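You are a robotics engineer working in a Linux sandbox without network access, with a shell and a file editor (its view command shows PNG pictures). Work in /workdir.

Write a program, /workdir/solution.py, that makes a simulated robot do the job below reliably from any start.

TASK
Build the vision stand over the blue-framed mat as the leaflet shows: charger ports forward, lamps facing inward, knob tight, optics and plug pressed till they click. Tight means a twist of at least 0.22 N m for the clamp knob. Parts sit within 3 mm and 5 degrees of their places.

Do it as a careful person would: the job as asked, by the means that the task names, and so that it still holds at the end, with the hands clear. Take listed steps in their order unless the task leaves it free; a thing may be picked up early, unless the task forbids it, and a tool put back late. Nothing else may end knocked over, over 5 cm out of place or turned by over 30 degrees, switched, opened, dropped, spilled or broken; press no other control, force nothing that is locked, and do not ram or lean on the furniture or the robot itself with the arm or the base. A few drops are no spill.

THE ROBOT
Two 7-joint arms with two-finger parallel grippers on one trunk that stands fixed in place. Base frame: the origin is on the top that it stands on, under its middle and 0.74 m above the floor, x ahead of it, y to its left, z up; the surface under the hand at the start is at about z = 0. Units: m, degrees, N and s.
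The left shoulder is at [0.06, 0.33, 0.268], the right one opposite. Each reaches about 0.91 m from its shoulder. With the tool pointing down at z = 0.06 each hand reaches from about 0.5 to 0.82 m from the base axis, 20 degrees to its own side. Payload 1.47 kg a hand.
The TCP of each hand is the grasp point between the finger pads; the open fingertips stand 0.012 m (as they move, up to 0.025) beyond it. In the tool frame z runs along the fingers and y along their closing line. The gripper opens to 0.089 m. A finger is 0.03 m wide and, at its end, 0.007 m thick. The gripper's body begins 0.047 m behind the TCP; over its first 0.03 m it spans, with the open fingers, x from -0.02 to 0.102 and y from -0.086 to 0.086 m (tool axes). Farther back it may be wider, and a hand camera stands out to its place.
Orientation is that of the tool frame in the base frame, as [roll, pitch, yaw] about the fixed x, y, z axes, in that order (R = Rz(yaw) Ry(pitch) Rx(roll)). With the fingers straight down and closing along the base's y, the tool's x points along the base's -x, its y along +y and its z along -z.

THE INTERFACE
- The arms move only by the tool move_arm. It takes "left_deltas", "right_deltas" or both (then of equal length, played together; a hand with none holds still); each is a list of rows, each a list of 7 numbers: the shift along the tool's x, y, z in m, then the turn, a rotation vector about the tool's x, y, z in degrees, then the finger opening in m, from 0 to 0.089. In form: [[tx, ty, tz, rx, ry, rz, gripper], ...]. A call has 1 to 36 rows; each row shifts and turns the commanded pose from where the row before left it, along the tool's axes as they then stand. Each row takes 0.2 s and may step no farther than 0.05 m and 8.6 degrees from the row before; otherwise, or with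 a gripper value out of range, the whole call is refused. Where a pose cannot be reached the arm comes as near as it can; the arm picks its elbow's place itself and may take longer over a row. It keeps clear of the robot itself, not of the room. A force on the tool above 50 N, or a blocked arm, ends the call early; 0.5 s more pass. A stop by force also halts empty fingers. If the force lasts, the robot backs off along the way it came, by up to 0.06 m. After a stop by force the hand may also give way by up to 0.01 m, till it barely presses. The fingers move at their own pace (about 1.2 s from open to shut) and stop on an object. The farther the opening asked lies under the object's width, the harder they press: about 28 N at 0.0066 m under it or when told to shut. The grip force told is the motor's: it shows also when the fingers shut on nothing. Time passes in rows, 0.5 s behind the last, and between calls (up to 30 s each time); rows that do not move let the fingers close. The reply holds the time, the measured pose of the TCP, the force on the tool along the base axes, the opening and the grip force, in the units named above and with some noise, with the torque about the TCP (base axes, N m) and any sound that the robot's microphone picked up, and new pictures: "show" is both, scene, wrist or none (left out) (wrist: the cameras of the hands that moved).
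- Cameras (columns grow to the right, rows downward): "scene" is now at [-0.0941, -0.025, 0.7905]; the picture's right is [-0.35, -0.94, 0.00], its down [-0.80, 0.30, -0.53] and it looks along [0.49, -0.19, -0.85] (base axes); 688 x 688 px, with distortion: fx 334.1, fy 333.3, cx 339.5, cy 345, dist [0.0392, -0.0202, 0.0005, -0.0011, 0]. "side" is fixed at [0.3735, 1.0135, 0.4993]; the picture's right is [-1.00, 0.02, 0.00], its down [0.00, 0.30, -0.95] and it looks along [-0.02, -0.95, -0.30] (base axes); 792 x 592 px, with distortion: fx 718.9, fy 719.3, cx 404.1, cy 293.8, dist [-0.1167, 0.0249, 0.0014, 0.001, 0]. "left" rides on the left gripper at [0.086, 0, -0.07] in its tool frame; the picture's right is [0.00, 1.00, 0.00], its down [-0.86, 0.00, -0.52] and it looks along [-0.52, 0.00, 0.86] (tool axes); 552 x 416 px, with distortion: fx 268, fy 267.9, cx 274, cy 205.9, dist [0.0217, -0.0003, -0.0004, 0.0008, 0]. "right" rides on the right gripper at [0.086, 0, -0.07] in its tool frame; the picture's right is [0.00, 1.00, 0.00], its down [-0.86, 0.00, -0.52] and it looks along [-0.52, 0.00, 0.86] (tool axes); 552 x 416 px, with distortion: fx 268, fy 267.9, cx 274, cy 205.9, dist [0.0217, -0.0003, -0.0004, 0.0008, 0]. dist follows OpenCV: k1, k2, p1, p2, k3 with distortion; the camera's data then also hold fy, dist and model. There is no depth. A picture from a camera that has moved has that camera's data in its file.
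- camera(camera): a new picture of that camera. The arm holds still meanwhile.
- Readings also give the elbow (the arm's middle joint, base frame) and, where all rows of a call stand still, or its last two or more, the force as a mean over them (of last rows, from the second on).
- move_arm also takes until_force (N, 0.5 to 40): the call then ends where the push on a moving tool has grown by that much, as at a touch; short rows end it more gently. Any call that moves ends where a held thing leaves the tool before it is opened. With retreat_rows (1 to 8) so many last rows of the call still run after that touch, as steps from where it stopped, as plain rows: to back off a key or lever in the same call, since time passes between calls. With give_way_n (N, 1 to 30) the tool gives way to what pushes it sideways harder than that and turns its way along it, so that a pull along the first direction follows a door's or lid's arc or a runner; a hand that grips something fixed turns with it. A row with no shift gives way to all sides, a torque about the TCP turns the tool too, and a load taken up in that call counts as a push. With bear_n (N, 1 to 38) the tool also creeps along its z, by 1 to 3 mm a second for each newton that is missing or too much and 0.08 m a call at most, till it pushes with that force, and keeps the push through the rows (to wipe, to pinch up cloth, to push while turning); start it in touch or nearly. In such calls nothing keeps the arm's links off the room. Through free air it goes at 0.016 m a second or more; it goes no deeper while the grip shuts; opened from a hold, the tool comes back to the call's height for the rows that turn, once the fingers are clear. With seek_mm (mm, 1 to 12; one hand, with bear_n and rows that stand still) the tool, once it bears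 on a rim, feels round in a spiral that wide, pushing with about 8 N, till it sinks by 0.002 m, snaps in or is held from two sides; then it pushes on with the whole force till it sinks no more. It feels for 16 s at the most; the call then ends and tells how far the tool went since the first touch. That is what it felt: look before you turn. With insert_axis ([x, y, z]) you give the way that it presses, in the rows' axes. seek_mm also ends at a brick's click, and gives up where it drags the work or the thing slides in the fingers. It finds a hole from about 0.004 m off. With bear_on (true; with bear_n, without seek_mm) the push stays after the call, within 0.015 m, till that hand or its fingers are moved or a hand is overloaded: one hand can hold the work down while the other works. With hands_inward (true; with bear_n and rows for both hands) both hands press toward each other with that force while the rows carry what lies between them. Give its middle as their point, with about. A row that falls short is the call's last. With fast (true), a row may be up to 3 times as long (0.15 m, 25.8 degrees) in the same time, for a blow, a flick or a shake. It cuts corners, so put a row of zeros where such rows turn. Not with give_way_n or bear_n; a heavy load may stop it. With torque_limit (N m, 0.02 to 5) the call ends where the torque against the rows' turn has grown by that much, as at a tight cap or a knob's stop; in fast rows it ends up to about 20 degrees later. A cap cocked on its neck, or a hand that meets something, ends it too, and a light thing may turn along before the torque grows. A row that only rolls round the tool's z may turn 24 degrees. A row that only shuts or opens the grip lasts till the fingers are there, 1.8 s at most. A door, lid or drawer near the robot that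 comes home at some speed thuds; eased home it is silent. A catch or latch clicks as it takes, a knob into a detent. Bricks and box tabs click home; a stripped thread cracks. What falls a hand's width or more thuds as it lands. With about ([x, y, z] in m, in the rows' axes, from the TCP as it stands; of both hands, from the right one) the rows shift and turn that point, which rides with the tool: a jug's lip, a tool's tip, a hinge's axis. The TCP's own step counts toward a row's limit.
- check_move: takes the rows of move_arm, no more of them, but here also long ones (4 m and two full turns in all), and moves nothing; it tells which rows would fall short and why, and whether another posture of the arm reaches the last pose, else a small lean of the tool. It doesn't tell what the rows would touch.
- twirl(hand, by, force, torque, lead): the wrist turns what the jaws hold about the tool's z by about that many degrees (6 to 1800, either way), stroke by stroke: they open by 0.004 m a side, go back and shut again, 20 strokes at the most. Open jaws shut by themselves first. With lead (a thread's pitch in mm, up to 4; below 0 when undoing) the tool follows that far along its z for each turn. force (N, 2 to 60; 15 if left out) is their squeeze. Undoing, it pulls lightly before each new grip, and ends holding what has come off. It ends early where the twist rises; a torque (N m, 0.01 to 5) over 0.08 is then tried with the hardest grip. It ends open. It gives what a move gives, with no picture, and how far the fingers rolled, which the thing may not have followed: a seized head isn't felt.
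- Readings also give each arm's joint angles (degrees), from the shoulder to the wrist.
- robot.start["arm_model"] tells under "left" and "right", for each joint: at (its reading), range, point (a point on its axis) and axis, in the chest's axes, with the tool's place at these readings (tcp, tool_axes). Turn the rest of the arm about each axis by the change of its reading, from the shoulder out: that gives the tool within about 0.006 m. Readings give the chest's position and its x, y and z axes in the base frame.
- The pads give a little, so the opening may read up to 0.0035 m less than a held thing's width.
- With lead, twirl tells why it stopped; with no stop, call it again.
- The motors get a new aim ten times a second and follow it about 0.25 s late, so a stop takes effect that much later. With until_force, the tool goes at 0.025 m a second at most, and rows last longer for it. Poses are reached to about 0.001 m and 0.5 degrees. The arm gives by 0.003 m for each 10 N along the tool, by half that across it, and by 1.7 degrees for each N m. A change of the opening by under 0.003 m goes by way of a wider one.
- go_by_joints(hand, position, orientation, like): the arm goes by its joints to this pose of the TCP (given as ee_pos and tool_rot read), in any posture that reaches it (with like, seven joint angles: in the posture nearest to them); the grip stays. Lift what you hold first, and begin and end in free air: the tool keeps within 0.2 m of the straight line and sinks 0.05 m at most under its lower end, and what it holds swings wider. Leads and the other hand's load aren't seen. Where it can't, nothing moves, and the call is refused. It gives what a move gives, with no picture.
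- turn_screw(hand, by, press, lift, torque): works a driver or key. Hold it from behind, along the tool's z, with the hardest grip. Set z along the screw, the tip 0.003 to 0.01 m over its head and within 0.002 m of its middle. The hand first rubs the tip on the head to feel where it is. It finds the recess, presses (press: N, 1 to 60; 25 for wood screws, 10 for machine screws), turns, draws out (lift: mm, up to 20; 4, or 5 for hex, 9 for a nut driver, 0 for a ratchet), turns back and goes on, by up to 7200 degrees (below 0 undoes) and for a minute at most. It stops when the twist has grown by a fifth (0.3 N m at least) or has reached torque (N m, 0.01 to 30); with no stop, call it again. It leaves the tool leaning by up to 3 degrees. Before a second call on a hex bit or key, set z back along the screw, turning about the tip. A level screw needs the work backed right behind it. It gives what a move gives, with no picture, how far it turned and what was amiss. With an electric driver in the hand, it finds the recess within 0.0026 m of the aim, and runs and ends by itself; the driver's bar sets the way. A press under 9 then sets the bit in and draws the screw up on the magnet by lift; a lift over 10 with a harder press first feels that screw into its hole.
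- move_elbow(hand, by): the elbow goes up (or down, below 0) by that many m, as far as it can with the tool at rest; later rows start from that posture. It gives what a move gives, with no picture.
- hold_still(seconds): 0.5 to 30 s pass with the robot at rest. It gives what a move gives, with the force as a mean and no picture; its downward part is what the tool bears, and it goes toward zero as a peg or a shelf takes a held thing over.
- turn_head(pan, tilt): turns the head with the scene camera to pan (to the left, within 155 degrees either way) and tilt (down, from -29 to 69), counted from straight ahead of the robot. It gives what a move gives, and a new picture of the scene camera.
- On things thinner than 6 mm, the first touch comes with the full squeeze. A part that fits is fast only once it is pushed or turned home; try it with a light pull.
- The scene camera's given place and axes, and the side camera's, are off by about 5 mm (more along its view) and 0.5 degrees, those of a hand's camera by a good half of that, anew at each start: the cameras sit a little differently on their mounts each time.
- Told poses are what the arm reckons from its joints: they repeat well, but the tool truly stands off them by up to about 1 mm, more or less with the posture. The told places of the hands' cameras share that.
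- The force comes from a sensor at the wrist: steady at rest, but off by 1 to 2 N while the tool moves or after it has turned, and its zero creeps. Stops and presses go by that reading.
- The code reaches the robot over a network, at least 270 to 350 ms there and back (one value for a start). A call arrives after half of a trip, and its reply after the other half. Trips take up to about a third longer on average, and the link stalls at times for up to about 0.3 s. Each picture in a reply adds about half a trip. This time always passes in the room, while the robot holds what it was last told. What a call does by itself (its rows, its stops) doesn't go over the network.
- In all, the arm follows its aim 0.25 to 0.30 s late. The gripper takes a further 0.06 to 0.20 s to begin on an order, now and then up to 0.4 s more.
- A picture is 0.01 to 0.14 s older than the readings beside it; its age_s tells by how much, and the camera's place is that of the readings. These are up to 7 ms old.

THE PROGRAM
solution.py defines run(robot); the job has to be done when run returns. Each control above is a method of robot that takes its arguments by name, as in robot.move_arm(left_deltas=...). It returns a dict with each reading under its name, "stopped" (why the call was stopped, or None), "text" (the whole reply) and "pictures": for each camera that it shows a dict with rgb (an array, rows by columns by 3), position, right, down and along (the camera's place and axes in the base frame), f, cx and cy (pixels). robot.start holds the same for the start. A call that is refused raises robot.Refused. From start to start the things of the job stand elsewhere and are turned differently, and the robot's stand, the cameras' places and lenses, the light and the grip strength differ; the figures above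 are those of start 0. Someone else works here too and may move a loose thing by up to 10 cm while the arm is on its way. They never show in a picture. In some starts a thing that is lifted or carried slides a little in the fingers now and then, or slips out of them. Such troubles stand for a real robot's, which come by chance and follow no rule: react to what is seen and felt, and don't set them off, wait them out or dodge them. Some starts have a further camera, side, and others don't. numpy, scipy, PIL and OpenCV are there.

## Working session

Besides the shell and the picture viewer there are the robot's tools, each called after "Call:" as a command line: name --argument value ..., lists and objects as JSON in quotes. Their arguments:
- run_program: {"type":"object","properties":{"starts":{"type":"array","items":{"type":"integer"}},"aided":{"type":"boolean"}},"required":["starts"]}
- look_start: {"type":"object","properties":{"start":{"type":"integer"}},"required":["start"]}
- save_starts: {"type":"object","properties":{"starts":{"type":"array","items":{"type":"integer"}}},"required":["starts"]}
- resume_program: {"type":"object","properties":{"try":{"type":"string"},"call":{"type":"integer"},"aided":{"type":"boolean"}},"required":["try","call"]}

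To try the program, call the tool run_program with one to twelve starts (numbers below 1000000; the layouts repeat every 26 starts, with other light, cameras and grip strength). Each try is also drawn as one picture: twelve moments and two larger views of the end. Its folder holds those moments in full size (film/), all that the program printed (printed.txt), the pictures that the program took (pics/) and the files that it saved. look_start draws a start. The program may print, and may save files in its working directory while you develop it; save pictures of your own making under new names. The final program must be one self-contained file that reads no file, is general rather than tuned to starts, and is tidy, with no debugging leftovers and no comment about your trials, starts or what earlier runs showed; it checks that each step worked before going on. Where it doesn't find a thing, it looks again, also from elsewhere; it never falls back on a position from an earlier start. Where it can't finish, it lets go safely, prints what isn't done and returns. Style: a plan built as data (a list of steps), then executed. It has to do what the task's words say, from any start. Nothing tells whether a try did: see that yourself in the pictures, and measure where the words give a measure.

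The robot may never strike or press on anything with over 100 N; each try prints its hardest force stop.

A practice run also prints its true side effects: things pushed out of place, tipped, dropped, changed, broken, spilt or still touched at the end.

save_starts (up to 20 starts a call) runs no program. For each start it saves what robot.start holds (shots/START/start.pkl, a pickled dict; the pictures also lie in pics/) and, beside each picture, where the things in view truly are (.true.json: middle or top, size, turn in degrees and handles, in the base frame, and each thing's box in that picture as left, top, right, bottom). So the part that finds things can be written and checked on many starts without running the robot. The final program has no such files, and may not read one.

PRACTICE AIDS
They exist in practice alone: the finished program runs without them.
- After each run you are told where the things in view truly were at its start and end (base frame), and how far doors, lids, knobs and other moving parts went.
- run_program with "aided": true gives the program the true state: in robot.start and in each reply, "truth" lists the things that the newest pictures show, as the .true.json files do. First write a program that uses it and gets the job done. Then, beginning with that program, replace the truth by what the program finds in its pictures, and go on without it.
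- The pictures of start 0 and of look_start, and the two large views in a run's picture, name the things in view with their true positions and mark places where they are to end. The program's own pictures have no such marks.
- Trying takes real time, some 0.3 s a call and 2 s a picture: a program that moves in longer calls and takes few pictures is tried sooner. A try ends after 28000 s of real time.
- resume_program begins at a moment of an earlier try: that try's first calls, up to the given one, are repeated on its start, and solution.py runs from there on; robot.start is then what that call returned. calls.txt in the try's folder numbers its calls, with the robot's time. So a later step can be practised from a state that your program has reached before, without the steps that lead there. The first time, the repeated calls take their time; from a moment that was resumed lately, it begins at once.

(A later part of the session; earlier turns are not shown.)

```bash
cd /workdir && cat src/36_kit.py src/50_motion.py
```

```text
@dataclass(eq=False)
class Kind:
    """A kind of part. Its shape stands on z = 0, turned as it is in the finished stand."""
    name: str
    colour: str
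    sides: int  # In how many turns about its upright axis it is the same; 0 if it is round.
    handle: Prism  # Where the pads may bear on it.
    shape: Shape

    @cached_property
    def patch(self):
        """The points that show the kind's colour."""
        points, normals, colours = self.shape.skin
        return points[(colours == self.colour) & (normals[:, 2] > -0.5)]

    def attitudes(self, tilts):
        """Rotations that cover the ways in which the part can lie at these tilts."""
        step = 15 if self.shape.radius > 0.035 else 30
        period = 360 // self.sides if self.sides else 1
        return np.array([turn(EZ, yaw) @ turn(EY, tilt) @ turn(EZ, roll) for tilt in tilts
                         for yaw in range(0, 360 if tilt % 180 else period, step)
                         for roll in range(0, period if tilt % 180 else 1, 30)])


PEGS = {colour: Kind(f'{colour} peg', colour, 0, rod(16, 12, 29.5), Shape(
    rod(8, 0, 12, 'grey'), rod(16, 12, 29.5, colour), spacing=1.5)) for colour in PEG_HOLES}
NEST = Kind('part nest', 'dark', 2, Prism((62, 60), 0, 16), Shape(
    Prism((62, 60), 0, 16, 'dark'), Prism((53, 55), 8, 16), rod(8.2, 0, 8, at=(18, 0)), rod(8.2, 0, 8, at=(-18, 0))))
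CHARGER = Kind('charger', 'white', 1, Prism((50, 52), 4, 30, corner=7), Shape(
    Prism((50, 52), 0, 4, 'any', corner=7), Prism((50, 52), 4, 26.5, 'blue', corner=7),
    Prism((50, 52), 26.5, 30, 'white', corner=7),
    prints=[Prism((6, 30), 29, 31, 'line', (3, 0)), Prism((4, 16), 29, 31, 'line', (-7, 0)),
            *(Prism((2, 8), 6, 21, 'grey', (-25, y)) for y in (-10, 10))]))
LAMP = Kind('side lamp', 'orange', 1, Prism((54, 16), 40.3, 63.7, corner=1.5), Shape(
    Prism((16, 10), 0, 12, 'any'), Prism((20, 14), 12, 40.3, 'dark', corner=1),
    Prism((54, 15.8), 40.3, 63.7, 'orange', corner=1.5), Prism((47, 0.4), 43.7, 60.3, 'grey', (0, 8.1))))
COLUMN = Kind('column', 'line', 4, Prism((30, 30), 100, 129.7), Shape(
    Prism((30, 30), 0, 129.7, 'grey'), Prism((30.2, 6), 2, 128, 'line'), Prism((6, 30.2), 2, 128, 'line'),
    Prism((20, 20), 129.7, 146.5, 'grey'), rod(7.6, 146.5, 168.5, 'any')))
BOOM = Kind('camera arm', 'blue', 1, Prism((40, 39.4), 0, 11.2, at=(-40, 0)), Shape(
    Prism((65.4, 65.4), 0, 11.2, 'blue', (-113, 0)), Prism((61, 39.2), 0, 11.2, 'blue', (-50, 0)),
    Prism((39.4, 39.4), 0, 18.2, 'blue'), rod(51.6, 0, 11.2, at=(-113, 0)), rod(12.4, 0, 11.2, at=(-48, 0)),
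    Prism((21.8, 21.8), 0, 18.2)))
COLLAR = Kind('clamp collar', 'brass', 0, rod(26, 0, 10), Shape(
    rod(26, 0, 10, 'brass'), rod(9.2, 0, 10), rod(12.6, 9, 10), spacing=1.5))
KNOB = Kind('clamp knob', 'red', 0, rod(34, 5, 22), Shape(
    rod(28, 0, 5, 'red'), rod(34, 5, 22, 'red'), rod(8.6, 0, 22), spacing=1.5))
PIN = Kind('purple pin', 'purple', 0, rod(17, 16, 37.5), Shape(
    rod(12, 0, 16, 'brass'), rod(17, 16, 24, 'purple'), rod(17, 24, 29, 'brass'), rod(17, 29, 37.5, 'purple'),
    spacing=1.5))
RING = Kind('ring light', 'white', 0, rod(58, 15.5, 27), Shape(
    rod(50, 0, 15.5, 'grey'), rod(58, 15.5, 18.5, 'grey'), rod(58, 18.5, 24, 'dark'), rod(58, 24, 27, 'white'),
    rod(31, 0, 27)))
LENS = Kind('lens', 'dark', 0, rod(36, 22, 36), Shape(
    rod(30, 0, 12, 'dark'), rod(30, 12, 14.5, 'grey'), rod(30, 14.5, 22, 'dark'), rod(36, 22, 36, 'dark'),
    rod(25, 36, 41.7, 'grey')))
CAMERA = Kind('camera', 'yellow', 0, rod(44, 6, 37), Shape(
    rod(44, 0, 6, 'dark'), rod(44, 6, 14, 'yellow'), rod(44, 14, 18, 'dark'), rod(44, 18, 37, 'yellow'),
    rod(11.5, 25, 37), rod(26, 0, 6)))
PLUG = Kind('radio plug', 'green', 0, rod(14, 19, 33), Shape(
    rod(10, 0, 9, 'grey'), rod(16, 9, 19, 'grey'), rod(14, 19, 33, 'green'), rod(10.4, 33, 35, 'green'), spacing=1.5))
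# The kinds whose outline does not tell which way round they are.
TWO_FACED = NEST, CHARGER, LAMP


# ---------------------------------------------------------------- the plan

@dataclass(eq=False)
class Step:
    """One step of the leaflet: a part goes straight down to its seat on its host."""
    kind: Kind
    host: Kind | None  # None is the base plate.
    seat: tuple  # x, y and z in mm, then the turn in degrees, in the host's frame.
    depth: float  # How many mm above its seat the part can first meet the host.
    finish: str = 'rest'

    def goal(self, host):
        return host.T @ pose(np.array(self.seat[:3]) * MM) @ turn(EZ, self.seat[3])


PLAN = [
    *(Step(PEGS[colour], None, (*hole, -12, 0), 12) for colour, hole in PEG_HOLES.items()),
    Step(NEST, None, (0, 0, 0, 0), 4.5),
    Step(CHARGER, NEST, (0, 0, 8, 0), 8),
    Step(LAMP, None, (0, 93, -12, 180), 12),
    Step(LAMP, None, (0, -93, -12, 0), 12),
    Step(COLUMN, None, (113, 0, 0, 0), 41.5),
    Step(BOOM, COLUMN, (0, 0, 130, 0), 17),
    Step(COLLAR, COLUMN, (0, 0, 149, 0), 20),
    Step(KNOB, COLUMN, (0, 0, 159, 0), 10, 'screw'),
    Step(PIN, BOOM, (-48, 0, -4, 0), 16, 'click'),
    Step(RING, BOOM, (-113, 0, -3.5, 0), 15.5),
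    Step(LENS, RING, (0, 0, 5, 0), 22, 'click'),
    Step(CAMERA, LENS, (0, 0, 36, 0), 6, 'click'),
    Step(PLUG, CAMERA, (0, 0, 28, 0), 9, 'click'),
]
KIT = [step.kind for step in PLAN]


# ---------------------------------------------------------------- moving the arms

REST = np.array([-115.0, -30, 0, 125, 0, 85, 0])


class Trouble(Exception):
    """Something that was tried did not work. The weight tells how much that speaks against trying it again."""
    weight = 1.5


class Blocked(Trouble):
    """An arm could not go where it was sent."""
    weight = 5.0


class Rethink(Trouble):
    """A part is not quite as the move was planned for."""
    weight = 0.3


class Room:
    """What an arm must keep off: all below a floor, the wall behind the table, and a cloud of points."""

    def __init__(self, points, wall, floor):
        self.points, self.wall, self.floor = points, wall, floor
        self.tree = cKDTree(points)

    def distance(self, points, limit):
        nearest = np.minimum(self.tree.query(points, distance_upper_bound=limit)[0], limit)
        return np.min([nearest, points[..., 2] - self.floor, -apply(inverse(self.wall), points)[..., 0]], 0)

    def near(self, point, reach):
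        return self.points[self.tree.query_ball_point(point, reach)]


def gaps(a, b):
    """The gap between each sphere of a (n, i, 4) and each of b (n, j, 4)."""
    squares = (np.sum(a[..., :3] ** 2, -1)[..., None] + np.sum(b[..., :3] ** 2, -1)[..., None, :]
               - 2 * a[..., :3] @ transposed(b[..., :3]))
    return np.sqrt(np.maximum(squares, 0)) - a[..., 3, None] - b[..., None, :, 3]


def wrist_flip(q):
    """0 for postures with the wrist the usual way round, else the way in which it is rolled over."""
    return np.sign(q[..., 4]) * ((q[..., 5] < 0) & (abs(q[..., 4]) > 90))


@cache
def sparse_cloud(shape):
    return thinned(np.r_[shape.creases[0], shape.skin[0]], 14 * MM)


class Arm:
    """One arm: its readings, its clearances and its moves."""
    SELF_GAP, NEIGHBOUR_GAP, ROOM_GAP, TOOL_GAP = 14 * MM, 44 * MM, 20 * MM, 14 * MM
    PACE = np.array([1.0, 1.0, 0.8, 0.8, 0.6, 0.6, 0.4])
    HAND = LIMB_LINKS[:, None] == 6
    OWN_GAPS = np.select([HAND & (LIMB_LINKS == 0), LIMB_LINKS[:, None] + HAND - LIMB_LINKS >= 3],
                         [NEIGHBOUR_GAP, SELF_GAP], -np.inf)

    def __init__(self, robot, name):
        self.robot, self.name = robot, name
        self.chain = Chain(robot.start['arm_model'][name], robot.start['chest position'])
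        self.foot = Body(ARM_FOOT, pose(self.chain.shoulder * [1, 1, 0]))
        self.mount = Mount()
        self.other = None
        self.load = None
        self.opening = OPEN
        self.reckoning = pose()
        self.sounds, self.way_in = [], []
        self.read(robot.start)
        self.waiting = self.spheres(self.q)[0]

    def read(self, reply):
        position, angles, self.q, self.force, self.torque = (
            np.array(reply[f'{self.name}_{key}'], float)
            for key in ('ee_pos', 'tool_rot', 'joint angles', 'contact_force', 'ft_torque'))
        self.told = pose(position, Rotation.from_euler('xyz', angles, degrees=True).as_matrix())
        self.width = reply[f'{self.name}_gripper_width']
        if reply.get('heard'):
            self.sounds.append(reply['heard'])
        return reply

    @property
    def holding(self):
        """Whether something keeps the fingers from closing as far as they were told to."""
        return self.width > self.opening + 2.5 * MM

    @property
    def T(self):
        """The tool's pose, in agreement with the place told for its camera in the last picture."""
        return self.told @ self.reckoning

    def picture(self, *poses):
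        """Go straight through the poses, if any, and take a picture at rest."""
        if poses:
            self.glide(*poses)
        data = self.play(self.still(1), show='wrist')['pictures'][self.name]
        self.reckoning = inverse(self.told) @ camera_pose(data) @ inverse(HAND_CAMERA)
        spheres = np.r_[self.spheres(self.q)[0, LIMB_LINKS < 5], self.neighbours]
        return Picture(data, self.mount, spheres, Body(fingers_shape(round(self.width, 3)), self.T))

    # Clearances

    def spheres(self, q):
        origins, axes = self.chain.frames(q)
        middles = origins[:, LIMB_LINKS] + np.einsum('nkij,kj->nki', axes[:, LIMB_LINKS], LIMB_BEADS[:, :3])
        return np.insert(middles, 3, LIMB_BEADS[:, 3], 2)

    @property
    def neighbours(self):
        """The mast, and the other arm where it waits while this one works."""
        return np.r_[self.other.waiting, MAST_BEADS]

    def limb_slack(self, q, room):
        """For each posture, how much more room the links have than they need."""
        own = self.spheres(q)
        limbs = own[:, (LIMB_LINKS > 0) & (LIMB_LINKS < 6)]
        return np.min([(gaps(own, own) - self.OWN_GAPS).min((1, 2)),
                       gaps(own, self.neighbours).min((1, 2)) - self.NEIGHBOUR_GAP,
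                       (room.distance(limbs[..., :3], 0.09) - limbs[..., 3]).min(1) - self.ROOM_GAP], 0)

    def tool_slack(self, positions, rotations, room, opening=None, load=None):
        """For each tool pose, how much more room the gripper and its load have than they need."""
        points = sparse_cloud(gripper_shape(round(opening or self.width, 2)))
        load = load or self.load
        if load:
            points = np.r_[points, apply(load.T, sparse_cloud(load.shape))]
        points = points @ transposed(rotations) + positions[..., None, :]
        return room.distance(points, 0.03).min(-1) - self.TOOL_GAP

    def slack(self, q, room):
        origins, axes = self.chain.frames(q)
        return np.minimum(self.limb_slack(q, room), self.tool_slack(origins[:, 6], axes[:, 6], room))

    def trace(self, q, poses, room, leeway=0.0):
        """The posture that the arm ends in if its tool goes through the poses, or None if it cannot."""
        path = [q]
        for T in poses[::-3][::-1]:
            path.append(self.chain.follow(path[-1], T))
            if path[-1] is None or abs(path[-1] - path[-2]).max() > 60:
                return None
        return path[-1] if self.limb_slack(np.array(path), room).min() > -leeway else None

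    def postures(self, poses, room, flip=None):
        """Postures at the first pose from which the tool can go on through the others, the best first.

        Each comes with a measure of its awkwardness.
        """
        options = self.chain.postures(poses[-1], 7.0)
        options = options if flip is None else options[wrist_flip(options) == flip]
        if not len(options):
            return
        slack = self.limb_slack(options, room)
        ends = np.minimum(options - self.chain.low, self.chain.high - options)
        awkward = (2 * ramp(slack, 0.02, 0) + np.sum(ramp(ends, 20, 0) ** 2, 1) + ramp(options[:, 3], 55, 25)
                   + 0.5 * ramp(abs(options[:, 1]), 12, 0) + 0.5 * ramp(abs(options[:, 5]), 15, 0)
                   + 2 * ramp(options[:, 3], 155, 172) + 2 * ramp(options[:, 1], -55, -90)
                   + ramp(abs(options[:, 0]), 115, 160) + np.sum((options[:, [2, 4]] / 120) ** 2, 1))
        travel = np.linalg.norm((options - self.q) * self.PACE, axis=1) / 250
        for index in [i for i in np.argsort(awkward + travel) if slack[i] > 0][:12:2]:
            if (q := self.trace(options[index], poses[-2::-1], room)) is not None:
                yield q, awkward[index] + 2 * ramp(self.limb_slack(q, room)[0], 0.016, 0)

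    # Moves through free air

    def route(self, goal, room):
        """Postures that lead to the goal along clear straight lines of the joints, or None."""
        floor = np.minimum(self.slack(np.array([self.q, goal]), room) - MM, 0)

        def clear(a, b):
            line = np.linspace(a, b, 2 + int(np.linalg.norm((b - a) * self.PACE) / 2))
            nearness = [ramp(np.linalg.norm((line - end) * self.PACE, axis=1), 25, 8) for end in (self.q, goal)]
            needed = np.min(floor[:, None] * nearness, 0)
            return all(np.all(self.slack(line[part], room) >= needed[part])
                       for part in (slice(len(line) // 2 % 5, None, 5), slice(None)))

        def raised(q):
            higher = self.chain.follow(q, shift(z=0.1) @ self.chain.forward(q))
            return [[q]] + ([[q, higher]] if higher is not None and clear(q, higher) else [])

        def nearest(tree, q):
            return min(tree, key=lambda branch: np.linalg.norm((branch[-1] - q) * self.PACE))

        def shortened(path):
            if len(path) == 1:
                return []
            skip = next(i for i in range(len(path) - 1, 0, -1) if i == 1 or clear(path[0], path[i]))
            return [path[skip]] + shortened(path[skip:])

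        if clear(self.q, goal):
            return [goal]
        trees = raised(self.q), raised(goal)
        for out, back in itertools.product(*trees):
            if len(out + back) > 2 and clear(out[-1], back[-1]):
                return shortened(out + back[::-1])
        random = np.random.default_rng(0)
        for count in range(300):
            aim = self.q + random.random() * (goal - self.q)
            if self.load:
                aim = self.chain.follow(aim, pose(0.08 * (random.normal(size=3) + EZ)) @ self.chain.forward(aim))
            else:
                aim[1:6] += random.random() * (REST[1:6] - aim[1:6])
                aim = np.clip(aim + random.normal(size=7) * (6 + count / 12), self.chain.low + 15, self.chain.high - 15)
            if aim is None or self.slack(aim, room)[0] < 0:
                continue
            branches = [nearest(tree, aim) for tree in trees]
            reached = [clear(branch[-1], aim) for branch in branches]
            if all(reached):
                return shortened(branches[0] + [aim] + branches[1][::-1])
            for tree, branch in itertools.compress(zip(trees, branches), reached):
                tree.append(branch + [aim])
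        return None

    def legs(self, a, b):
        """Cut a line of the joints into legs on which the tool keeps near a straight line."""
        tcp = self.chain.frames(np.linspace(a, b, 9))[0][:, 6]
        bulge = np.linalg.norm(tcp - np.linspace(tcp[0], tcp[-1], 9), axis=1).max()
        if bulge < 0.12 and tcp[:, 2].min() > min(tcp[0, 2], tcp[-1, 2]) - 0.03:
            return [b]
        return self.legs(a, (a + b) / 2) + self.legs((a + b) / 2, b)

    def swing(self, q):
        """Go to a posture by the joints or, if that is refused, along the tool's path."""
        T = self.chain.forward(q)
        angles = Rotation.from_matrix(T[:3, :3]).as_euler('xyz', degrees=True)
        try:
            reply = self.read(self.robot.go_by_joints(
                hand=self.name, position=T[:3, 3].tolist(), orientation=angles.tolist(), like=q.tolist()))
        except self.robot.Refused:
            line = np.linspace(self.q, q, 2 + int(abs(q - self.q).max() / 12))
            return self.glide(*map(self.chain.forward, line[1:]), step=0.04, swing=8.0)
        if reply['stopped']:
            raise Blocked(f'the {self.name} arm was stopped: {reply["stopped"]}')

    def travel(self, goal, room):
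        """Go to a posture by a clear route, which is planned anew where the arm has strayed from it.

        Tells whether the tool got there.
        """
        for _ in range(4):
            route = self.route(goal, room)
            if route is None:
                break
            for q in [q for a, b in itertools.pairwise([self.q] + route) for q in self.legs(a, b)]:
                self.swing(q)
                if abs(self.spheres(q) - self.spheres(self.q)).max() > 0.03:
                    break
            if close(self.T, self.chain.forward(goal), 0.012, 4):
                return True
        return False

    def park(self, room):
        for _ in range(2):
            if abs(self.q - REST).max() > 20:
                with suppress(Blocked):
                    self.travel(REST, room)
        self.waiting = self.spheres(self.q)[0]

    # Straight moves

    def rows(self, *poses, step=0.02, swing=6.0):
        """Rows that lead from where the tool is through the poses."""
        rows = []
        for a, b in itertools.pairwise((self.T, *poses)):
            distance, angle = apart(a, b)
            count = int(max(1, np.ceil(distance / step), np.ceil(angle / swing)))
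            whole = step_of(inverse(a) @ b)
            for i in range(count):
                row = step_of(inverse(nudge(whole * i / count)) @ nudge(whole * (i + 1) / count))
                rows.append([*row[:3].tolist(), *np.degrees(row[3:]).tolist(), self.opening])
        return rows

    def still(self, count):
        return [[0.0] * 6 + [self.opening]] * count

    def play(self, rows, **options):
        for first in range(0, len(rows), 36):
            reply = self.read(self.robot.move_arm(**{f'{self.name}_deltas': rows[first:first + 36]}, **options))
            if reply['stopped']:
                break
            if 'out of reach' in reply['text']:
                raise Blocked(f'the {self.name} arm cannot reach that far')
        return reply

    def glide(self, *poses, rest=0, **pace):
        if stopped := self.play(self.rows(*poses, **pace) + self.still(rest))['stopped']:
            raise Blocked(f'the {self.name} arm was stopped: {stopped}')

    def feel(self, *poses, force, step):
        """Go slowly through the poses till the tool meets something."""
        self.play(self.rows(*poses, step=step), until_force=force)

    def withdraw(self):
        """Go back up the way that the tool came down."""
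        way, self.way_in = [T for T in self.way_in[::-1] if T[2, 3] > self.T[2, 3] + 0.012], []
        if way:
            self.glide(shift(z=0.01) @ self.T, *way)

    def grip(self, opening):
        self.opening = float(np.clip(opening, 0, OPEN))
        self.play(self.still(3))
```

```bash
cd /workdir && cat src/70_grasp.py
```

```text
# ---------------------------------------------------------------- choosing grasps

AZIMUTHS = range(0, 360, 15)
PITCHES = (0, 15, -15, 30, -30, 45, -45, 60, -60, 90, -90, 75, -75, 110, -110, 135, -135, 180)
# How far the pads sit aside of the handle's middle, and how far their tips pass it.
OFFSETS = np.mgrid[-0.015:0.0151:0.002 * 1.25, 0:1, -0.006:0.0201:0.002].reshape(3, -1).T
LEAST_GAP = 2.5 * MM
KEEP_OUT = Shape(rod(140, 0, 200, 'any'), spacing=10)


def slackness(face):
    """For each of OFFSETS, how poorly a pad holds a face, whose points are given in the tool's axes."""
    x, _, z = np.moveaxis(face - OFFSETS[:, None], -1, 0)
    inside = np.min([PAD_WIDTH * MM / 2 - abs(x), -z, PAD_LENGTH * MM + z], 0)
    weights = ramp(inside, 0, MM) + 1e-9
    weights /= weights.sum(1, keepdims=True)
    spread = np.sqrt(np.maximum(weights @ np.sum(face ** 2, 1) - np.sum((weights @ face) ** 2, 1), 0))
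    cost = (2 * ramp(spread, 4.2 * MM, MM) + 1.5 * ramp(inside.max(1), 13 * MM, 3 * MM)
            + abs(OFFSETS[:, 0]) / 0.02 + abs(OFFSETS[:, 2] - 0.01) / 0.05)
    return np.where(inside.max(1) > 2.4 * MM, cost, np.inf)


@dataclass(frozen=True)
class Grasp:
    """A way to hold a kind of part by its handle: round its axis by the azimuth, leaning from it by the pitch."""
    kind: Kind
    azimuth: int
    pitch: int
    exact = True

    @property
    def width(self):
        return round(2 * self.kind.handle.half[int(self.azimuth % 180 == 0)], 4)

    @cache
    def frame(self):
        """The middle of what is held, with the tool's axes, in the part's frame."""
        handle = self.kind.handle
        return (shift(*handle.at, (handle.bottom + handle.top) / 2) @ turn(EZ, self.azimuth) @ DOWN
                @ turn(EY, self.pitch))

    def tool(self, offset=(0, 0, 0)):
        """The tool's pose in the part's frame."""
        return self.frame() @ pose(offset - tip_reach(self.width) * EZ)

    def twins(self):
        """The grasps that the part's symmetry makes the same as this one."""
        period = 360 // self.kind.sides if self.kind.sides else AZIMUTHS.step
        return [replace(self, azimuth=azimuth) for azimuth in range(self.azimuth % period, 360, period)]

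    def faces(self):
        handle = self.kind.handle
        flat, half = handle.half[int(self.azimuth % 180 != 0)] - handle.corner, (handle.top - handle.bottom) / 2
        face = np.mgrid[-flat:flat + 1e-6:MM, 0:1, -half:half + 1e-6:MM].reshape(3, -1).T
        return [apply(turn(EY, -self.pitch), face)]

    @cache
    def looseness(self):
        """For each of OFFSETS, how poorly the pads hold; infinite where the gripper is in the part's way."""
        clear = clearance(self.tool(), self.width + 2 * LEAST_GAP, Body(self.kind.shape, pose()), OFFSETS)
        return np.where(clear > 0, np.mean([slackness(face) for face in self.faces()], 0), np.inf)


@dataclass(frozen=True)
class Pinch(Grasp):
    """A hold from straight above on whatever the pads meet of a part. It may turn the part a little."""
    part: Body
    exact = False

    @cached_property
    def touch(self):
        """The frame of the hold, and the points that each pad meets first in that frame."""
        frame = inverse(self.part.T) @ pose(self.part.cloud.mean(0)) @ turn(EZ, self.azimuth) @ DOWN
        points = apply(inverse(frame), np.r_[self.kind.shape.skin[0], self.kind.shape.creases[0]])
        points = points[abs(points[:, 0]) < PAD_WIDTH * MM / 2]
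        faces = [points[side * points[:, 1] > np.max(side * points[:, 1]) - 1.5 * MM] for side in (1, -1)]
        middle = np.mean([face.mean(0) for face in faces], 0)
        return frame @ pose(middle), [(face - middle) * [1, 1, 0] for face in faces]

    @property
    def width(self):
        return round(2 * self.faces()[0][:, 1].max(), 3)

    def frame(self):
        return self.touch[0]

    def faces(self):
        return self.touch[1]

    def twins(self):
        return [self]


def grasps_of(part, yaw):
    kind = part.kind
    grasps = [Grasp(kind, azimuth, pitch) for pitch in PITCHES for azimuth in AZIMUTHS[::6 if kind.sides else 1]]
    pinches = [Pinch(kind, yaw + azimuth, 0, Body(part.shape, part.T)) for azimuth in range(0, 360, 10)]
    return grasps + [pinch for pinch in pinches if pinch.width < OPEN - 2 * LEAST_GAP]


@cache
def gripper_points(opening):
    """Points on the gripper, and how far each must keep off things."""
    fingers, whole = fingers_shape(opening).cloud, thinned(gripper_shape(opening).cloud, 8 * MM)
    points = np.r_[fingers[fingers[:, 2] > -0.025], whole[whole[:, 2] <= -0.025]]
    return points, 0.8 * MM + 6 * MM * ramp(points[:, 2], 0, -0.07)


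def clearance(tool, opening, body, offsets=np.zeros((1, 3))):
    """How much more room than it needs the gripper has from the body, at each offset of the tool."""
    points, margins = gripper_points(opening)
    points, offsets = apply(tool, points), offsets @ tool[:3, :3].T
    near = body.distance(points + offsets.mean(0)) - margins < 0.01 + np.linalg.norm(offsets - offsets.mean(0), axis=1).max()
    return np.min(body.distance(points[near] + offsets[:, None]) - margins[near], 1, initial=0.01)


class Table:
    @staticmethod
    def distance(points):
        return points[..., 2] - 0.6 * MM


class Clutter:
    """Points at which things of unknown kinds seem to be."""

    def __init__(self, points):
        self.tree = cKDTree(points)

    def distance(self, points):
        return self.tree.query(points, distance_upper_bound=0.05)[0] - 2 * MM


class Site:
    """A part where it is to be taken up or set down, with all that is round it."""
    exact, onward = True, 0.0

    def __init__(self, part, bodies, bench, cost=0.0):
        self.part, self.bench, self.cost = part, bench, cost
        self.room, self.clutter = bench.surroundings
        self.bodies = part.beside(bodies + [Body(KEEP_OUT, arm.foot.T) for arm in bench.arms], 0.2)
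        self.lean, self.crowding, self.paths, self.access = map(cache, (self.lean, self.crowding, self.paths, self.access))

    def lean(self, grasp):
        """How hard the tool's lean makes that grasp here."""
        _, across, along = self.part.T[2, :3] @ grasp.frame()[:3, :3]
        lean = np.degrees(np.arccos(np.clip(-along, -1, 1)))
        if lean > (66 if grasp.exact else 35) or abs(across) > 0.65:
            return np.inf
        return (lean / 45) ** 2 + lean / 90 + 5 * abs(across) + 0.5 * (not grasp.exact)

    def tightness(self, tool, opening, offsets):
        """For each offset, how hard it is to keep the gripper clear; infinite where it is not."""
        cost = np.zeros(len(offsets))
        for body in (Table, *self.bodies, self.clutter):
            free = np.isfinite(cost)
            if free.any():
                room = clearance(tool, opening, body, offsets[free])
                blocked = 4 if body is self.clutter else np.inf
                cost[free] += np.where(room > 0, ramp(room, 0.01, 0) ** 3, blocked)
        return cost

    def crowding(self, grasp):
        """For each of OFFSETS, how hard that grasp is here."""
        cost = grasp.twins()[0].looseness() / 2 + self.lean(grasp)
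        free = np.isfinite(cost)
        cost[free] += self.tightness(self.part.T @ grasp.tool(), grasp.width + 2 * LEAST_GAP, OFFSETS[free])
        return cost

    def opening(self, grasp, index):
        """How wide the fingers can open here."""
        openings = [round(min(grasp.width + 2 * gap, OPEN), 4) for gap in (0.007, 0.005, 0.0035, LEAST_GAP)]
        costs = [self.tightness(self.part.T @ grasp.tool(), opening, OFFSETS[[index]])[0] for opening in openings]
        return next(opening for opening, cost in zip(openings, costs) if cost <= costs[-1] + 0.3)

    def paths(self, grasp, index):
        """Ways from free air down to the grasp: straight, or slanting in toward the nearest arm's foot."""
        tool = self.part.T @ grasp.tool(OFFSETS[index])
        away = unit(min(((tool[:3, 3] - arm.foot.middle) * [1, 1, 0] for arm in self.bench.arms), key=np.linalg.norm))
        lifts = np.arange(0, max(self.bench.floor(self.part) + 0.02 - self.part.cloud[:, 2].min(), 0.07) + 0.02, 0.02)
        paths = [[pose(lift * EZ + max(lift - 0.02, 0) * slant * away) @ tool for lift in lifts[::-1]]
                 for slant in (0, 0.4, 0.9)]
        return [path for path in paths if all(
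            clearance(tool, grasp.width + 2 * LEAST_GAP, body, (inverse(tool) @ path)[:-1, :3, 3]).min() > 0
            for body in self.bodies)]

    def access(self, arm, flip, grasp, index):
        """The arm's way down to the grasp: how awkward it is, and its poses."""
        for path in self.paths(grasp, index):
            for _, awkward in arm.postures(path, self.room, flip):
                return awkward, path
        return np.inf, None


class Seat(Site):
    """A part's place in the stand. With a lift, it is let go that far above it, once it has found the way in."""

    def __init__(self, step, part, bench, lift):
        cost = (1 if step.finish == 'rest' else 3) + lift / (2 * step.depth * MM) if lift else 0
        super().__init__(part.at(shift(z=lift) @ step.goal(bench.host(step))), bench.others(part), bench, cost)
        self.step, self.lift = step, lift


class Spare(Site):
    """A free place, from which a part can be taken to one of its seats with another grasp."""

    def __init__(self, part, T, bench, seats):
        moved = part.at(T)
        facing = max(unit(arm.foot.middle - moved.middle)[:2] @ T[:2, 2] for arm in bench.calibrated)
        super().__init__(moved, bench.others(part), bench, 4 + moved.tilt / 12 - 2 * facing)
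        self.seats, self.exact = seats, angle_between(moved.top_side, part.top_side) > 1

    @cached_property
    def onward(self):
        """How much harder than allowed for it is to go on from here."""
        move = choose_move(self, self.seats, [], 4 + self.cost)
        return (max(move.cost + 1.5 - self.cost, 0) if move else 8) if self.seats else 0


def spares(part, bench, seats=()):
    """Sites at the roomiest places on the table or the plate, for the part as it lies or turned toward upright."""
    places = bench.table_points()
    places[:, 2] = DECK * (bench.plate.distance(places + DECK / 2 * EZ) < 0)
    taken = np.vstack([body.cloud for body in bench.others(bench.plate)]
                      + [bench.clutter(), apply(bench.plate.T, PLATE.creases[0][PLATE.creases[3] != 'blue'])])
    room = cKDTree(taken[:, :2]).query(places[:, :2])[0] - part.shape.radius
    x, y, _ = apply(inverse(bench.plate.T), places).T
    reaches = np.array([np.linalg.norm(places - arm.foot.T[:3, 3], axis=1) for arm in bench.calibrated])
    merit = (np.where(places[:, 2] > 0, ramp(room, 0.005, 0.025), ramp(room, 0.01, 0.06))
             * ramp(x, -0.34, -0.26) * ramp(y, -0.3, -0.22) * ramp(y, 0.42, 0.34)
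             * np.sum(ramp(reaches, 0.2, 0.32) * ramp(reaches, 0.7, 0.6), 0) ** 0.5)
    sideways = [turn(EY, 90) @ turn(EZ, roll) for roll in range(0, 360 // (part.kind.sides or 4), 90)]
    attitudes = [pose(rotation=levelled(part).T[:3, :3])] + [pose()] * (part.tilt > 40) + sideways * (part.tilt > 130)
    sites = []
    while merit.max() > 0 and len(sites) < 3:
        place = places[merit.argmax()]
        merit = merit * (np.linalg.norm(places - place, axis=1) > 0.12)
        poses = [pose(place) @ turn(EZ, yaw) @ T @ pose(-part.shape.middle) for T in attitudes
                 for yaw in range(0, 360 if part.kind.sides or abs(T[2, 2]) < 0.9 else 1, 45)]
        sites.append([Spare(part, T, bench, seats) for T in stencil_of(part.shape).standing(np.array(poses), place[2])])
    return sum(sites, [])


@dataclass
class Move:
    """One arm takes a part from one site to another. The two grasps are the same to a symmetric part."""
    cost: float
    arm: Arm
    flip: int
    index: int
    source: Site
    take: Grasp
    target: Site
    give: Grasp


def choose_move(source, targets, failed, limit):
    """The easiest move from the source to one of the targets, or None.

    A move is chosen in stages, each of which turns a guessed cost into a known one. Every round takes the
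    most hopeful move of each stage one stage further. The longer the search, the less it insists on the best.
    """
    def takes():
        for take in grasps_of(source.part, heading(source.bench.plate.T[:, 0])):
            yield source.lean(take) + min(target.cost for target in targets) + 2.2, gives(take)

    def gives(take):
        for target in targets:
            for give in take.twins() if take.exact or not target.exact else ():
                yield source.crowding(take).min() + target.lean(give) + target.cost + 1.7, hands(take, target, give)

    def hands(take, target, give):
        costs = source.crowding(take) + target.crowding(give) + target.cost
        for arm, flip in itertools.product(source.bench.calibrated, (0, 1, -1)):
            move = Move(costs.min() + abs(flip), arm, flip, costs.argmin(), source, take, target, give)
            yield move.cost + 1.2, reaches(move, [(source, take), (target, give)])

    def reaches(move, ends):
        (site, grasp), *rest = ends
        tool = site.part.T @ grasp.tool(OFFSETS[move.index])
        move.cost += sum(weight for arm, T, weight in failed if arm is move.arm and close(tool, T, 0.02, 20))
        move.cost += site.access(move.arm, move.flip, grasp, move.index)[0]
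        yield move.cost + 0.6 * len(rest), reaches(move, rest) if rest else sequel(move)

    def sequel(move):
        move.cost += move.target.onward
        yield move.cost, move

    queues, order = [[(0, 0, takes())] if targets else [], [], [], [], [], [], [(limit, 0, None)]], itertools.count(1)
    while True:
        effort = sum(site.access.cache_info().misses + site.crowding.cache_info().misses / 3
                     for site in (source, *targets))
        cost, _, best = queues[-1][0]
        bound = cost / (1 + effort / 500) if best else cost
        if not any(queue and queue[0][0] < bound for queue in queues[:-1]):
            return best
        for queue, following in itertools.pairwise(queues):
            if queue and queue[0][0] < bound:
                for estimate, choice in heapq.heappop(queue)[2]:
                    heapq.heappush(following, (estimate, next(order), choice))
```

```bash
cd /workdir && cat src/60_bench.py src/35_parts.py; cat dev/spy.py dev/rs.py dev/e14.py
```

```text
# ---------------------------------------------------------------- the workplace as seen

def views(target, distance, azimuths, slants):
    """Camera poses that look at the target toward these azimuths, slanted so far from straight down."""
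    return [pose(target) @ turn(EZ, azimuth + 90) @ turn(EX, 180 - slant) @ shift(z=-distance)
            for slant in slants for azimuth in azimuths]


class Bench:
    """Both arms, and what is known of the workplace."""

    def __init__(self, robot):
        self.robot = robot
        self.arms = left, right = Arm(robot, 'left'), Arm(robot, 'right')
        left.other, right.other = right, left
        self.plate = self.active = None
        self.calibrated, self.blocked_views = [], []
        self.loose, self.built, self.mistakes, self.last_seen = [], {}, [], {}
        self.things, self.set_aside = np.zeros((0, 3)), set()

    def furniture(self):
        return ([Body(shape, self.plate.T @ T) for shape, T in FURNITURE]
                + [Body(MAST_FOOT, pose())] + [arm.foot for arm in self.arms])

    def bodies(self):
        return [self.plate] + self.furniture() + self.loose + list(self.built.values())

    def others(self, part):
        return [body for body in self.bodies() if body is not part]

    def clutter(self):
        """The points of things that are none of the known bodies."""
        known = cKDTree(np.vstack([body.cloud[:, :2] for body in self.bodies()]))
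        return self.things[known.query(self.things[:, :2])[0] > 7 * MM]

    def host(self, step):
        return next((part for part in self.built.values() if part.kind is step.host), self.plate)

    def missing(self):
        """The kinds of the parts that are neither built in nor known to lie somewhere."""
        return list((Counter(KIT) - Counter(part.kind for part in [*self.loose, *self.built.values()])).elements())

    def forget(self, part):
        self.things = self.clutter()
        self.last_seen[part.kind] = part.middle
        self.loose.remove(part)

    def floor(self, load=None):
        """The height under which a loose part may be anywhere."""
        held = [load] + [arm.load for arm in self.arms]
        kinds = {step.kind for step in PLAN if step not in self.built} - {part.kind for part in held if part}
        return max([0.07] + [kind.shape.high[2] + 6 * MM for kind in kinds])

    def room(self, low=False):
        """The room for passing over the table or, if low, for reaching down to it."""
        points = [body.cloud for body in self.bodies()]
        if not low:
            points += [apply(self.plate.T @ pose(BERTH) @ T, shape.cloud) for shape, T in FURNITURE]
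        return Room(np.vstack(points), self.plate.T @ WALL, 0.012 if low else self.floor())

    def look(self, eyes, arms=None, ease=1.0):
        """A picture from the first of these camera poses that one of the arms takes with ease, or None."""
        room = self.room()
        for eye in eyes:
            T = eye @ inverse(HAND_CAMERA)
            if self.arms[0].tool_slack(T[:3, 3], T[:3, :3], room, OPEN) < 0 or any(
                    close(eye, other, 0.08, 40) for other in self.blocked_views):
                continue
            options = [(*posture, arm) for arm in arms or self.calibrated
                       for posture in itertools.islice(arm.postures([T], room), 1)]
            for q, awkward, arm in sorted(options, key=lambda o: o[1] + 0.4 * (o[2] is not self.active)):
                try:
                    if awkward < ease and self.use(arm).travel(q, room):
                        if arm.opening < OPEN:
                            arm.grip(OPEN)
                        return arm.picture()
                except Blocked:
                    self.blocked_views.append(eye)
        return None

    def circle(self, point, distance, azimuth=0.0):
        """Pictures of a point from all round it, as far as the arms can get there."""
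        return [picture for side in (45, 135, 225, 315) if (picture := self.look(
            views(point, distance, azimuth + side + np.array([0, -25, 25]), (30, 18, 6)), ease=1.5))]

    def use(self, arm):
        arm.other.park(self.room())
        self.active = arm
        return arm

    def table_points(self):
        """A grid over the part of the table where loose things can be."""
        grid = lattice(TABLE_LOW, TABLE_HIGH, 0.02)
        points = apply(self.plate.T, grid[(grid[:, 0] < 0.2) | (abs(grid[:, 1]) > 0.21)])
        return points[np.all([body.distance(points) > 0 for body in self.furniture()], 0)]

    def explore(self, pictures, points, interest):
        """Take the picture that adds most to what the pictures show of the points."""
        for picture in pictures:
            near = ramp(np.linalg.norm(points - picture.eye, axis=1), 0.55, 0.35)
            framed = picture.within(picture.project(points))
            interest = interest * (1 - near * (0.25 * framed + 0.4 * picture.shows(points, self.furniture())))
        targets = thinned(points[interest > 0.3 * interest.max()], 0.1)
        eyes = [eye for target in targets for eye in views(target, 0.33, range(0, 360, 45), (15, 35))]

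        def gain(eye):
            x, y, z = apply(inverse(eye), points).T
            framed = (abs(x) < 0.95 * z) & (y > -0.7 * z) & (y < 0.3 * z)
            fresh = min([1] + [np.linalg.norm(eye[:3, 3] - picture.eye) for picture in pictures])
            return interest @ (framed * ramp(np.sqrt(x * x + y * y + z * z), 0.55, 0.35)) * ramp(fresh, 0, 0.15)

        return self.look(sorted(eyes, key=gain, reverse=True))

    def calibrate(self, arm, pictures):
        """Find how the arm's camera sits on its mount, and where the plate is, from views all round it.

        Tells whether the pictures agree on that.
        """
        matches = []
        for picture in pictures:
            poses, _ = stencil_of(PLATE).climb(self.plate.T[None], [picture], (6, 6, 0, 0, 0, 1.5))
            alone = fit(Body(PLATE, poses[0]), [picture], (9, 9, 9, 2, 2, 2), reaches=(6, 4, 2, 2))
            matches.append(Match(Body(PLATE, alone), picture, 2))
        level = shift(*self.plate.T[:2, 3], DECK) @ turn(EZ, heading(self.plate.T[:, 0]))

        def misses(x):
            arm.mount.error = nudge(x[:6])
            return np.concatenate([match.misses(level @ nudge(x[6:])) for match in matches])

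        x, weights = np.zeros(12), np.concatenate([match.weights for match in matches]) / 20
        for tolerance in (20, 5, 1, 1):
            x = solve(misses, weights, x, [4 * MM] * 3 + [0.01] * 3 + [0.1, 0.1, 0.5 * MM, 1e-3, 1e-3, 0.1], tolerance)
        log('calibrated', arm.name, len(pictures), np.median(abs(misses(x))), step_of(arm.mount.error) * 1e3)
        if np.median(abs(misses(x))) > 0.6:
            arm.mount.error = pose()
            return False
        self.plate = Body(PLATE, level @ nudge(x[6:]))
        return True

    def search(self, places, pictures, count):
        """Bring up to date what is known to be at the places, from these pictures and more, up to the count."""
        x, y, _ = apply(inverse(self.plate.T), places).T
        interest = 0.05 + ramp(y, 0.48, 0.36) * ramp(x, -0.4, -0.3)
        while len(pictures) < count and (picture := self.explore(pictures, places, interest)):
            pictures = pictures + [picture]
        for part in [part for part in self.loose if among(part.middle[None], places)[0]]:
            others = self.others(part)
            if len(best_views(part.cloud, pictures, others)) > 1 and settle(part, pictures, others).rating < SURE:
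                self.forget(part)
        self.things = np.r_[self.things[~among(self.things, places)], find_clutter(pictures, places)]
        found = find_parts(self.missing(), pictures, places, self.bodies(), self.mistakes)
        log('found', len(pictures), [(p.kind.name, round(p.rating, 2), np.round(p.middle * 1e3), round(p.tilt)) for p in found])
        self.loose += found

    def search_round(self, point, reach):
        places = self.table_points()
        places = places[np.linalg.norm((places - point)[:, :2], axis=1) < reach]
        if len(places):
            self.search(places, self.circle(point * [1, 1, 0], 0.33), 4)

    def study(self, part):
        """The part as it is seen from close by and from all round."""
        others = self.others(part)
        pictures = self.circle(part.middle, self.floor() + 0.16, heading(part.T[:, 0]))
        pictures += part.pictures[:max(3 - len(pictures), 0)]
        options = [settle(part, pictures, others)]
        if options[0].rating < 0.55 or part.tilt > 1:
            options += find_parts([part.kind], pictures, part.cloud, others, self.mistakes)
        seen = oriented(max(options, key=lambda option: option.rating), pictures, others)
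        log('study', part.kind.name, len(pictures), [round(o.rating, 2) for o in options], np.round(seen.off(part.T), 4), round(seen.tilt), seen.middle * 1e3, truth_near(self.robot, seen))
        return replace(seen, studied=True)

    def locate(self, kind):
        """A loose part of that kind. If none is known for sure, it is sought where it was, then everywhere."""
        searches = [lambda: self.search_round(self.last_seen.get(kind, self.plate.middle), 0.16),
                    lambda: self.search(self.table_points(), [], 11)]
        while True:
            part = max((part for part in self.loose if part.kind is kind), key=lambda part: part.rating, default=None)
            if part and not part.studied and (part.rating < 0.5 or part.tilt > 1 or kind in TWO_FACED):
                seen = self.study(part)
                self.forget(part)
                (self.loose if seen.rating > LEAST_RATING else self.mistakes).append(seen)
            elif part and (part.rating > SURE or not searches):
                return part
            elif searches:
                searches.pop(0)()
            else:
                raise Trouble(f'the {kind.name} is not to be found')

    def sight_plate(self):
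        """The base plate as the first pictures show it, or else as the head sees it when it looks round."""
        pictures = [Picture(self.robot.start['pictures'][name], Mount()) for name in ('scene', 'left', 'right')]
        for pan, tilt in ((0, 55), (-30, 50), (30, 50), (-10, 65), (0, 45)):
            if plate := find_plate(pictures):
                return plate
            pictures = [Picture(self.robot.turn_head(pan=pan, tilt=tilt)['pictures']['scene'], Mount())]
        raise Trouble('the base plate is not to be found')

    def survey(self):
        """Find the plate, calibrate the cameras of both hands on it, and find the loose parts."""
        self.plate = self.sight_plate()
        overview = []
        for (ease, distance), arm in itertools.product(((1.0, 0.32), (3.0, 0.36)), self.arms):
            if arm not in self.calibrated:
                middle = self.plate.T[:3, 3]
                azimuths = heading(middle - self.use(arm).chain.shoulder) + np.array([0, -20, 20, -40, 40])
                pictures = [picture for aside, slant in ((-80, 25), (0, 42), (80, 25), (170, 15)) if (
                    picture := self.look(views(middle, distance, azimuths + aside, slant + np.array([0, 10, -10])),
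                                         [arm], ease))]
                if len(pictures) >= 3 and self.calibrate(arm, pictures):
                    overview += pictures
                    self.calibrated.append(arm)
        if not self.calibrated:
            raise Trouble('neither hand gets a good view of the base plate')
        self.search(self.table_points(), overview, len(overview) + 10)


# ---------------------------------------------------------------- the kit

DECK = 16 * MM
PEG_HOLES = {'black': (62, -62), 'yellow': (62, 62), 'green': (-62, -62), 'red': (-62, 62)}
PLATE = Shape(
    Prism((239.6, 219.6), -16, -0.5, 'grey', (25, 0), 5),
    Prism((112, 112), -0.2, 0, 'blue'), Prism((68, 68), -0.2, 0),
    *(rod(20.8, -0.2, 0, colour, at) for colour, at in PEG_HOLES.items()),
    *(rod(9, -13, 0, at=at) for at in PEG_HOLES.values()),
    Prism((17.2, 11.2), -13, -0.5, at=(0, 93)), Prism((17.2, 11.2), -13, -0.5, at=(0, -93)),
    Prism((47.6, 53.6), -0.5, 41.5, 'dark', (113, 0)), Prism((31, 31), -0.5, 40, at=(113, 0)),
    Prism((34, 34), 39.5, 41.5, at=(113, 0)),
    rod(6, -0.5, 4.5, 'any', (18, 0)), rod(6, -0.5, 4.5, 'any', (-18, 0)), spacing=3)

# The furniture of the workplace, in the base plate's frame: x away from the robot, origin on the mat.
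LEAFLET = Shape(Prism((310, 420), -30, 0, 'any'), spacing=5)
RACK = Shape(Prism((240, 88), 0, 14, 'any', corner=5), spacing=4)
FURNITURE = [
    (RACK, shift(-0.005, 0.19, -DECK)),
    (LEAFLET, shift(0.202, 0, -DECK) @ turn(EY, -60.5) @ shift(0.155)),
    (Shape(Prism((60, 400), 0, 130, 'any'), spacing=8), shift(0.335, 0, -DECK)),
    (Shape(Prism((130, 300), 0, 60, 'any', (-120, 50)), Prism((180, 400), 0, 70, 'any'),
           Prism((130, 360), 0, 180, 'any', (20, 20)), Prism((80, 360), 0, 320, 'any', (50, 20)), spacing=8),
     shift(0.3, 0.59, -DECK)),
]
WALL = shift(0.41)
BERTH = np.array([-0.012, 0, 0.008])  # Kept from the leaflets, on top of the usual gaps, when passing them.
TABLE_LOW, TABLE_HIGH = np.array([-0.39, -0.335]), np.array([0.39, 0.48])


import time as _time, pickle as _pickle
np.set_printoptions(precision=2,suppress=True,linewidth=200)
_LOG=open('log.txt','w')
def log(*a): print(*a,file=_LOG,flush=True)
class Spy:
    def __init__(s,robot): s._r=robot; s.start=robot.start; s.Refused=robot.Refused; s.n=0; s.t0=_time.time(); s.truth=robot.start.get('truth'); s.last=robot.start; s.inside=0
    def __getattr__(s,name):
        def call(**kw):
            s.n+=1; t=_time.time()
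            h=kw.get('hand') or kw.get('camera') or ('left' if 'left_deltas' in kw else 'right')
            opts={k:v for k,v in kw.items() if k not in('hand','camera','left_deltas','right_deltas','position','orientation','like')}
            rows=kw.get(h+'_deltas')
            head=f'  #{s.n} {name} {h[0]} '+(f'{len(rows)}r ' if rows else '')+(str(opts) if opts else '')
            try: o=getattr(s._r,name)(**kw)
            except s.Refused as e: log(head,'REFUSED',np.array(kw.get('like',[])),e); s.n-=1; raise
            s.inside+=_time.time()-t
            if 'truth' in o and o['truth']: s.truth=o['truth']
            notes=[l for l in o['text'].split('\n') if not l.startswith(('left_','right_','chest','head','clock','left joints allow','right joints allow','truth','taken'))]
            if h+'_ee_pos' in o:
                s.last=o
                dq=' dq%.0f'%abs(np.array(kw['like'])-o[h+'_joint angles']).max()+' q'+str(np.round(o[h+'_joint angles']).astype(int)) if 'like' in kw else ''
                log(head,'t',o['clock'],'p',np.array(o[h+'_ee_pos'])*1000,'F',np.array(o[h+'_contact_force']),'M',np.array(o[h+'_ft_torque']),'w',round(o[h+'_gripper_width']*1000,1),o[h+'_grip_force'],dq,*notes)
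            else: log(head,*[n[:300] for n in notes])
            return o
        return call
def slim(p):
    return dict(rgb=p.rgb,K=p.K,size=p.size,told=p.told,error=p.mount.error,spheres=p.spheres,hand=getattr(p,'hand',None),width=getattr(p,'width',None),tool=p.fingers.T if p.fingers else None,tag=getattr(p,'tag',None),q=getattr(p,'q',None),n=getattr(p,'n',None),extra=getattr(p,'extra',None))
import traceback as _tb, cProfile as _cp, resource as _res
_PF=open('p.pks','wb'); _N=[0]
def dump(**d): _pickle.dump(d,_PF); _PF.flush()
_pic=Arm.picture
def _picture(self,*a,**k):
    p=_pic(self,*a,**k); p.hand=self.name; p.width=self.width; p.q=self.q; p.n=self.robot.n; p.id=_N[0]; _N[0]+=1; dump(**slim(p),truth=self.robot.truth); log('    pic',p.id); return p
Arm.picture=_picture
_cal=Bench.calibrate
def _calibrate(self,arm,pictures):
    ok=_cal(self,arm,pictures); dump(plate=self.plate.T,hand=arm.name,error=arm.mount.error); return ok
Bench.calibrate=_calibrate
def guarded(f):
    def run(robot):
        robot=Spy(robot); pr=_cp.Profile()
        if PROFILE: pr.enable()
        try: f(robot)
        except Exception as e: log(_tb.format_exc()); print('CRASH',repr(e)[:150])
        if PROFILE: pr.disable(); pr.dump_stats('prof')
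        print(round(_time.time()-robot.t0),round(robot.inside),'cpu',round(_time.process_time()),'MB',_res.getrusage(0).ru_maxrss//1000,_time.strftime('%X'))
    return run
PROFILE=False
run=guarded(run)
def truth_near(robot,part):
    ts=[t for t in robot.truth or [] if part.kind.name.split()[-1] in t['name'].split()[-1]]
    if not ts: return ''
    t=min(ts,key=lambda t:np.linalg.norm(part.middle-t['centre'])); return 'TRUE',t['centre'],t['yaw'],t['tilt'],t['foot_top_z']
def truth_in_hand(robot,held,arm):
    t=truth_near(robot,held)
    return t and ('TRUE',np.round((np.array(t[1])-held.middle)@arm.T[:3,:3]*1e3,1),t[3])
def note(picture,tag,part):
    dump(id=picture.id,tag=tag,extra=[(part.kind.name,part.T)]); return ''
import pickle
def restore(robot,run,nbuilt):
    """Builder as it was in an earlier run at the resumed call"""
    robot.start.setdefault('arm_model',pickle.load(open('/workdir/shots/%d/start.pkl'%(int(run.split('start')[1])%26),'rb'))['arm_model'])
    B=Builder(robot); fh=open('/workdir/runs/'+run+'/p.pks','rb'); pics=[]; A={a.name:a for a in B.arms}
    while True:
        try: d=pickle.load(fh)
        except Exception: break
        if 'rgb' in d:
            if len(pics)<18:
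                p=Picture.__new__(Picture); p.__dict__.update({k:v for k,v in d.items() if k not in('error','tool')}); p.mount=A[d['hand']].mount; p.fingers=Body(fingers_shape(round(d['width'],3)),d['tool']); pics.append(p)
        elif 'plate' in d: B.plate=Body(PLATE,d['plate']); A[d['hand']].mount.error=d['error']; B.calibrated.append(A[d['hand']])
    for st in PLAN[:nbuilt]: B.built[st]=Part(st.kind.shape,st.goal(B.host(st)),st.kind)
    B.loose=find_parts(B.missing(),pics,B.table_points(),[B.plate]+B.furniture())
    B.active=max(B.arms,key=lambda a:abs(a.q-REST).max())
    for a in B.arms: a.opening=a.width; a.waiting=a.spheres(REST)[0]
    return B
def stepwise(arm,d,n,until,tag):
    arm.play(arm.still(3)); f0=arm.force.copy(); m0=arm.torque.copy(); T0=arm.T.copy(); out=[]
    for i in range(n):
        r=arm.play([[*(T0[:3,:3].T@d).tolist(),0,0,0,arm.opening]]+arm.still(2)); f=arm.force-f0
        out.append('%.1f:%.1f/%.2f%s'%((arm.T-T0)[:3,3]@unit(d)*1e3,-f@unit(d),np.linalg.norm(arm.torque-m0),r.get('heard') or ''))
        if until(-f@unit(d),r): break
    log('EXP',tag,*out)
def state(B,arm,tag):
    arm.picture(); log('EXP',tag,*[(t['name'][:4],np.round(np.array(t['centre'])*1e3).astype(int).tolist(),t['tilt']) for t in B.robot.truth if t['name'] in('ring light','lens','camera')],arm.sounds)
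def press(B,arm,part,w,pitch,dx,fmax):
    arm.grip(w); arm.sounds.clear()
    top=pose(part.middle*[1,1,0])@shift(z=part.cloud[:,2].max())@turn(EZ,heading(-arm.T[:,0]))@shift(dx)@DOWN@turn(EY,pitch)@shift(np.sign(pitch)*0.015,0,-tip_reach(w))
    for T in (shift(z=0.03)@top,shift(z=0.003)@top,shift(z=0.003)@top): arm.play(arm.rows(T))
    stepwise(arm,-1*MM*EZ,16,lambda f,r:f>fmax or 'pop' in (r.get('heard') or ''),f'press {part.kind.name} {dx}')
    for _ in range(2): arm.play(arm.rows(shift(z=0.03)@top))
def build_in(self,move):
    arm,step=move.arm,move.target.step; arm.sounds.clear(); self.carry(move); seat=self.aim(arm,step)
    lift=max(move.target.lift,2.5*MM if step.kind is CAMERA else 3.5*MM)
    for dx,dy in [(0,0)]+[(r*np.cos(a),r*np.sin(a)) for r,n in((.9e-3,6),(1.8e-3,10)) for a in 2.2+np.arange(n)*2*np.pi/n]:
        s=shift(dx,dy)@seat
        arm.glide(shift(z=2*MM)@arm.T,shift(z=step.depth*MM+1.5*MM)@s,rest=1)
        arm.feel(shift(z=lift)@s,force=2,step=0.7*MM); sh=arm.T[2,3]-seat[2,3]; log('EXP tap',step.kind.name,round(dx*1e3,1),round(dy*1e3,1),round(sh*1e3,1),arm.sounds)
        if sh<lift+0.9*MM: break
    goal=step.goal(self.host(step)); part=self.let_go(move).at(shift(dx,dy)@goal); self.built[step]=part
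    arm.glide(shift(z=0.05)@arm.T); log('EXP goal',part.middle*1e3)
    if step.kind is not CAMERA:
        press(self,arm,part,0.038 if step.kind is RING else 0.002,0,0,5); state(self,arm,'pressed'); arm.withdraw(); return
    for dx in (0,0.008,-0.008,0.016,-0.016):
        press(self,arm,part,0.002,20,dx,14)
        if any('pop' in s for s in arm.sounds): break
    state(self,arm,'pressed')
    hold=pose(part.middle)@turn(EZ,heading(-arm.T[:,0]))@DOWN@shift(z=0.008-tip_reach(0.044))
    arm.grip(0.06); arm.glide(shift(z=0.06)@hold,hold); arm.grip(0.034); arm.sounds.clear()
    for k in range(3):
        stepwise(arm,1*MM*EZ,14,lambda f,r:f>25 or arm.T[2,3]-hold[2,3]>(0.003,0.006,0.006)[k],'pull'); state(self,arm,'lifted')
        stepwise(arm,-1*MM*EZ,20,lambda f,r:f>5,'back'); state(self,arm,'back')
    arm.grip(0.06); arm.withdraw()
Builder.build_in=build_in
@guarded
def run(robot):
    PLAN[13].seat=(-113,0,-4.7,0); PLAN[14].seat=(0,0,5,0)
    B=restore(robot,'020_start7',13)
    for st in PLAN[13:16]: B.carry_out(st)
```

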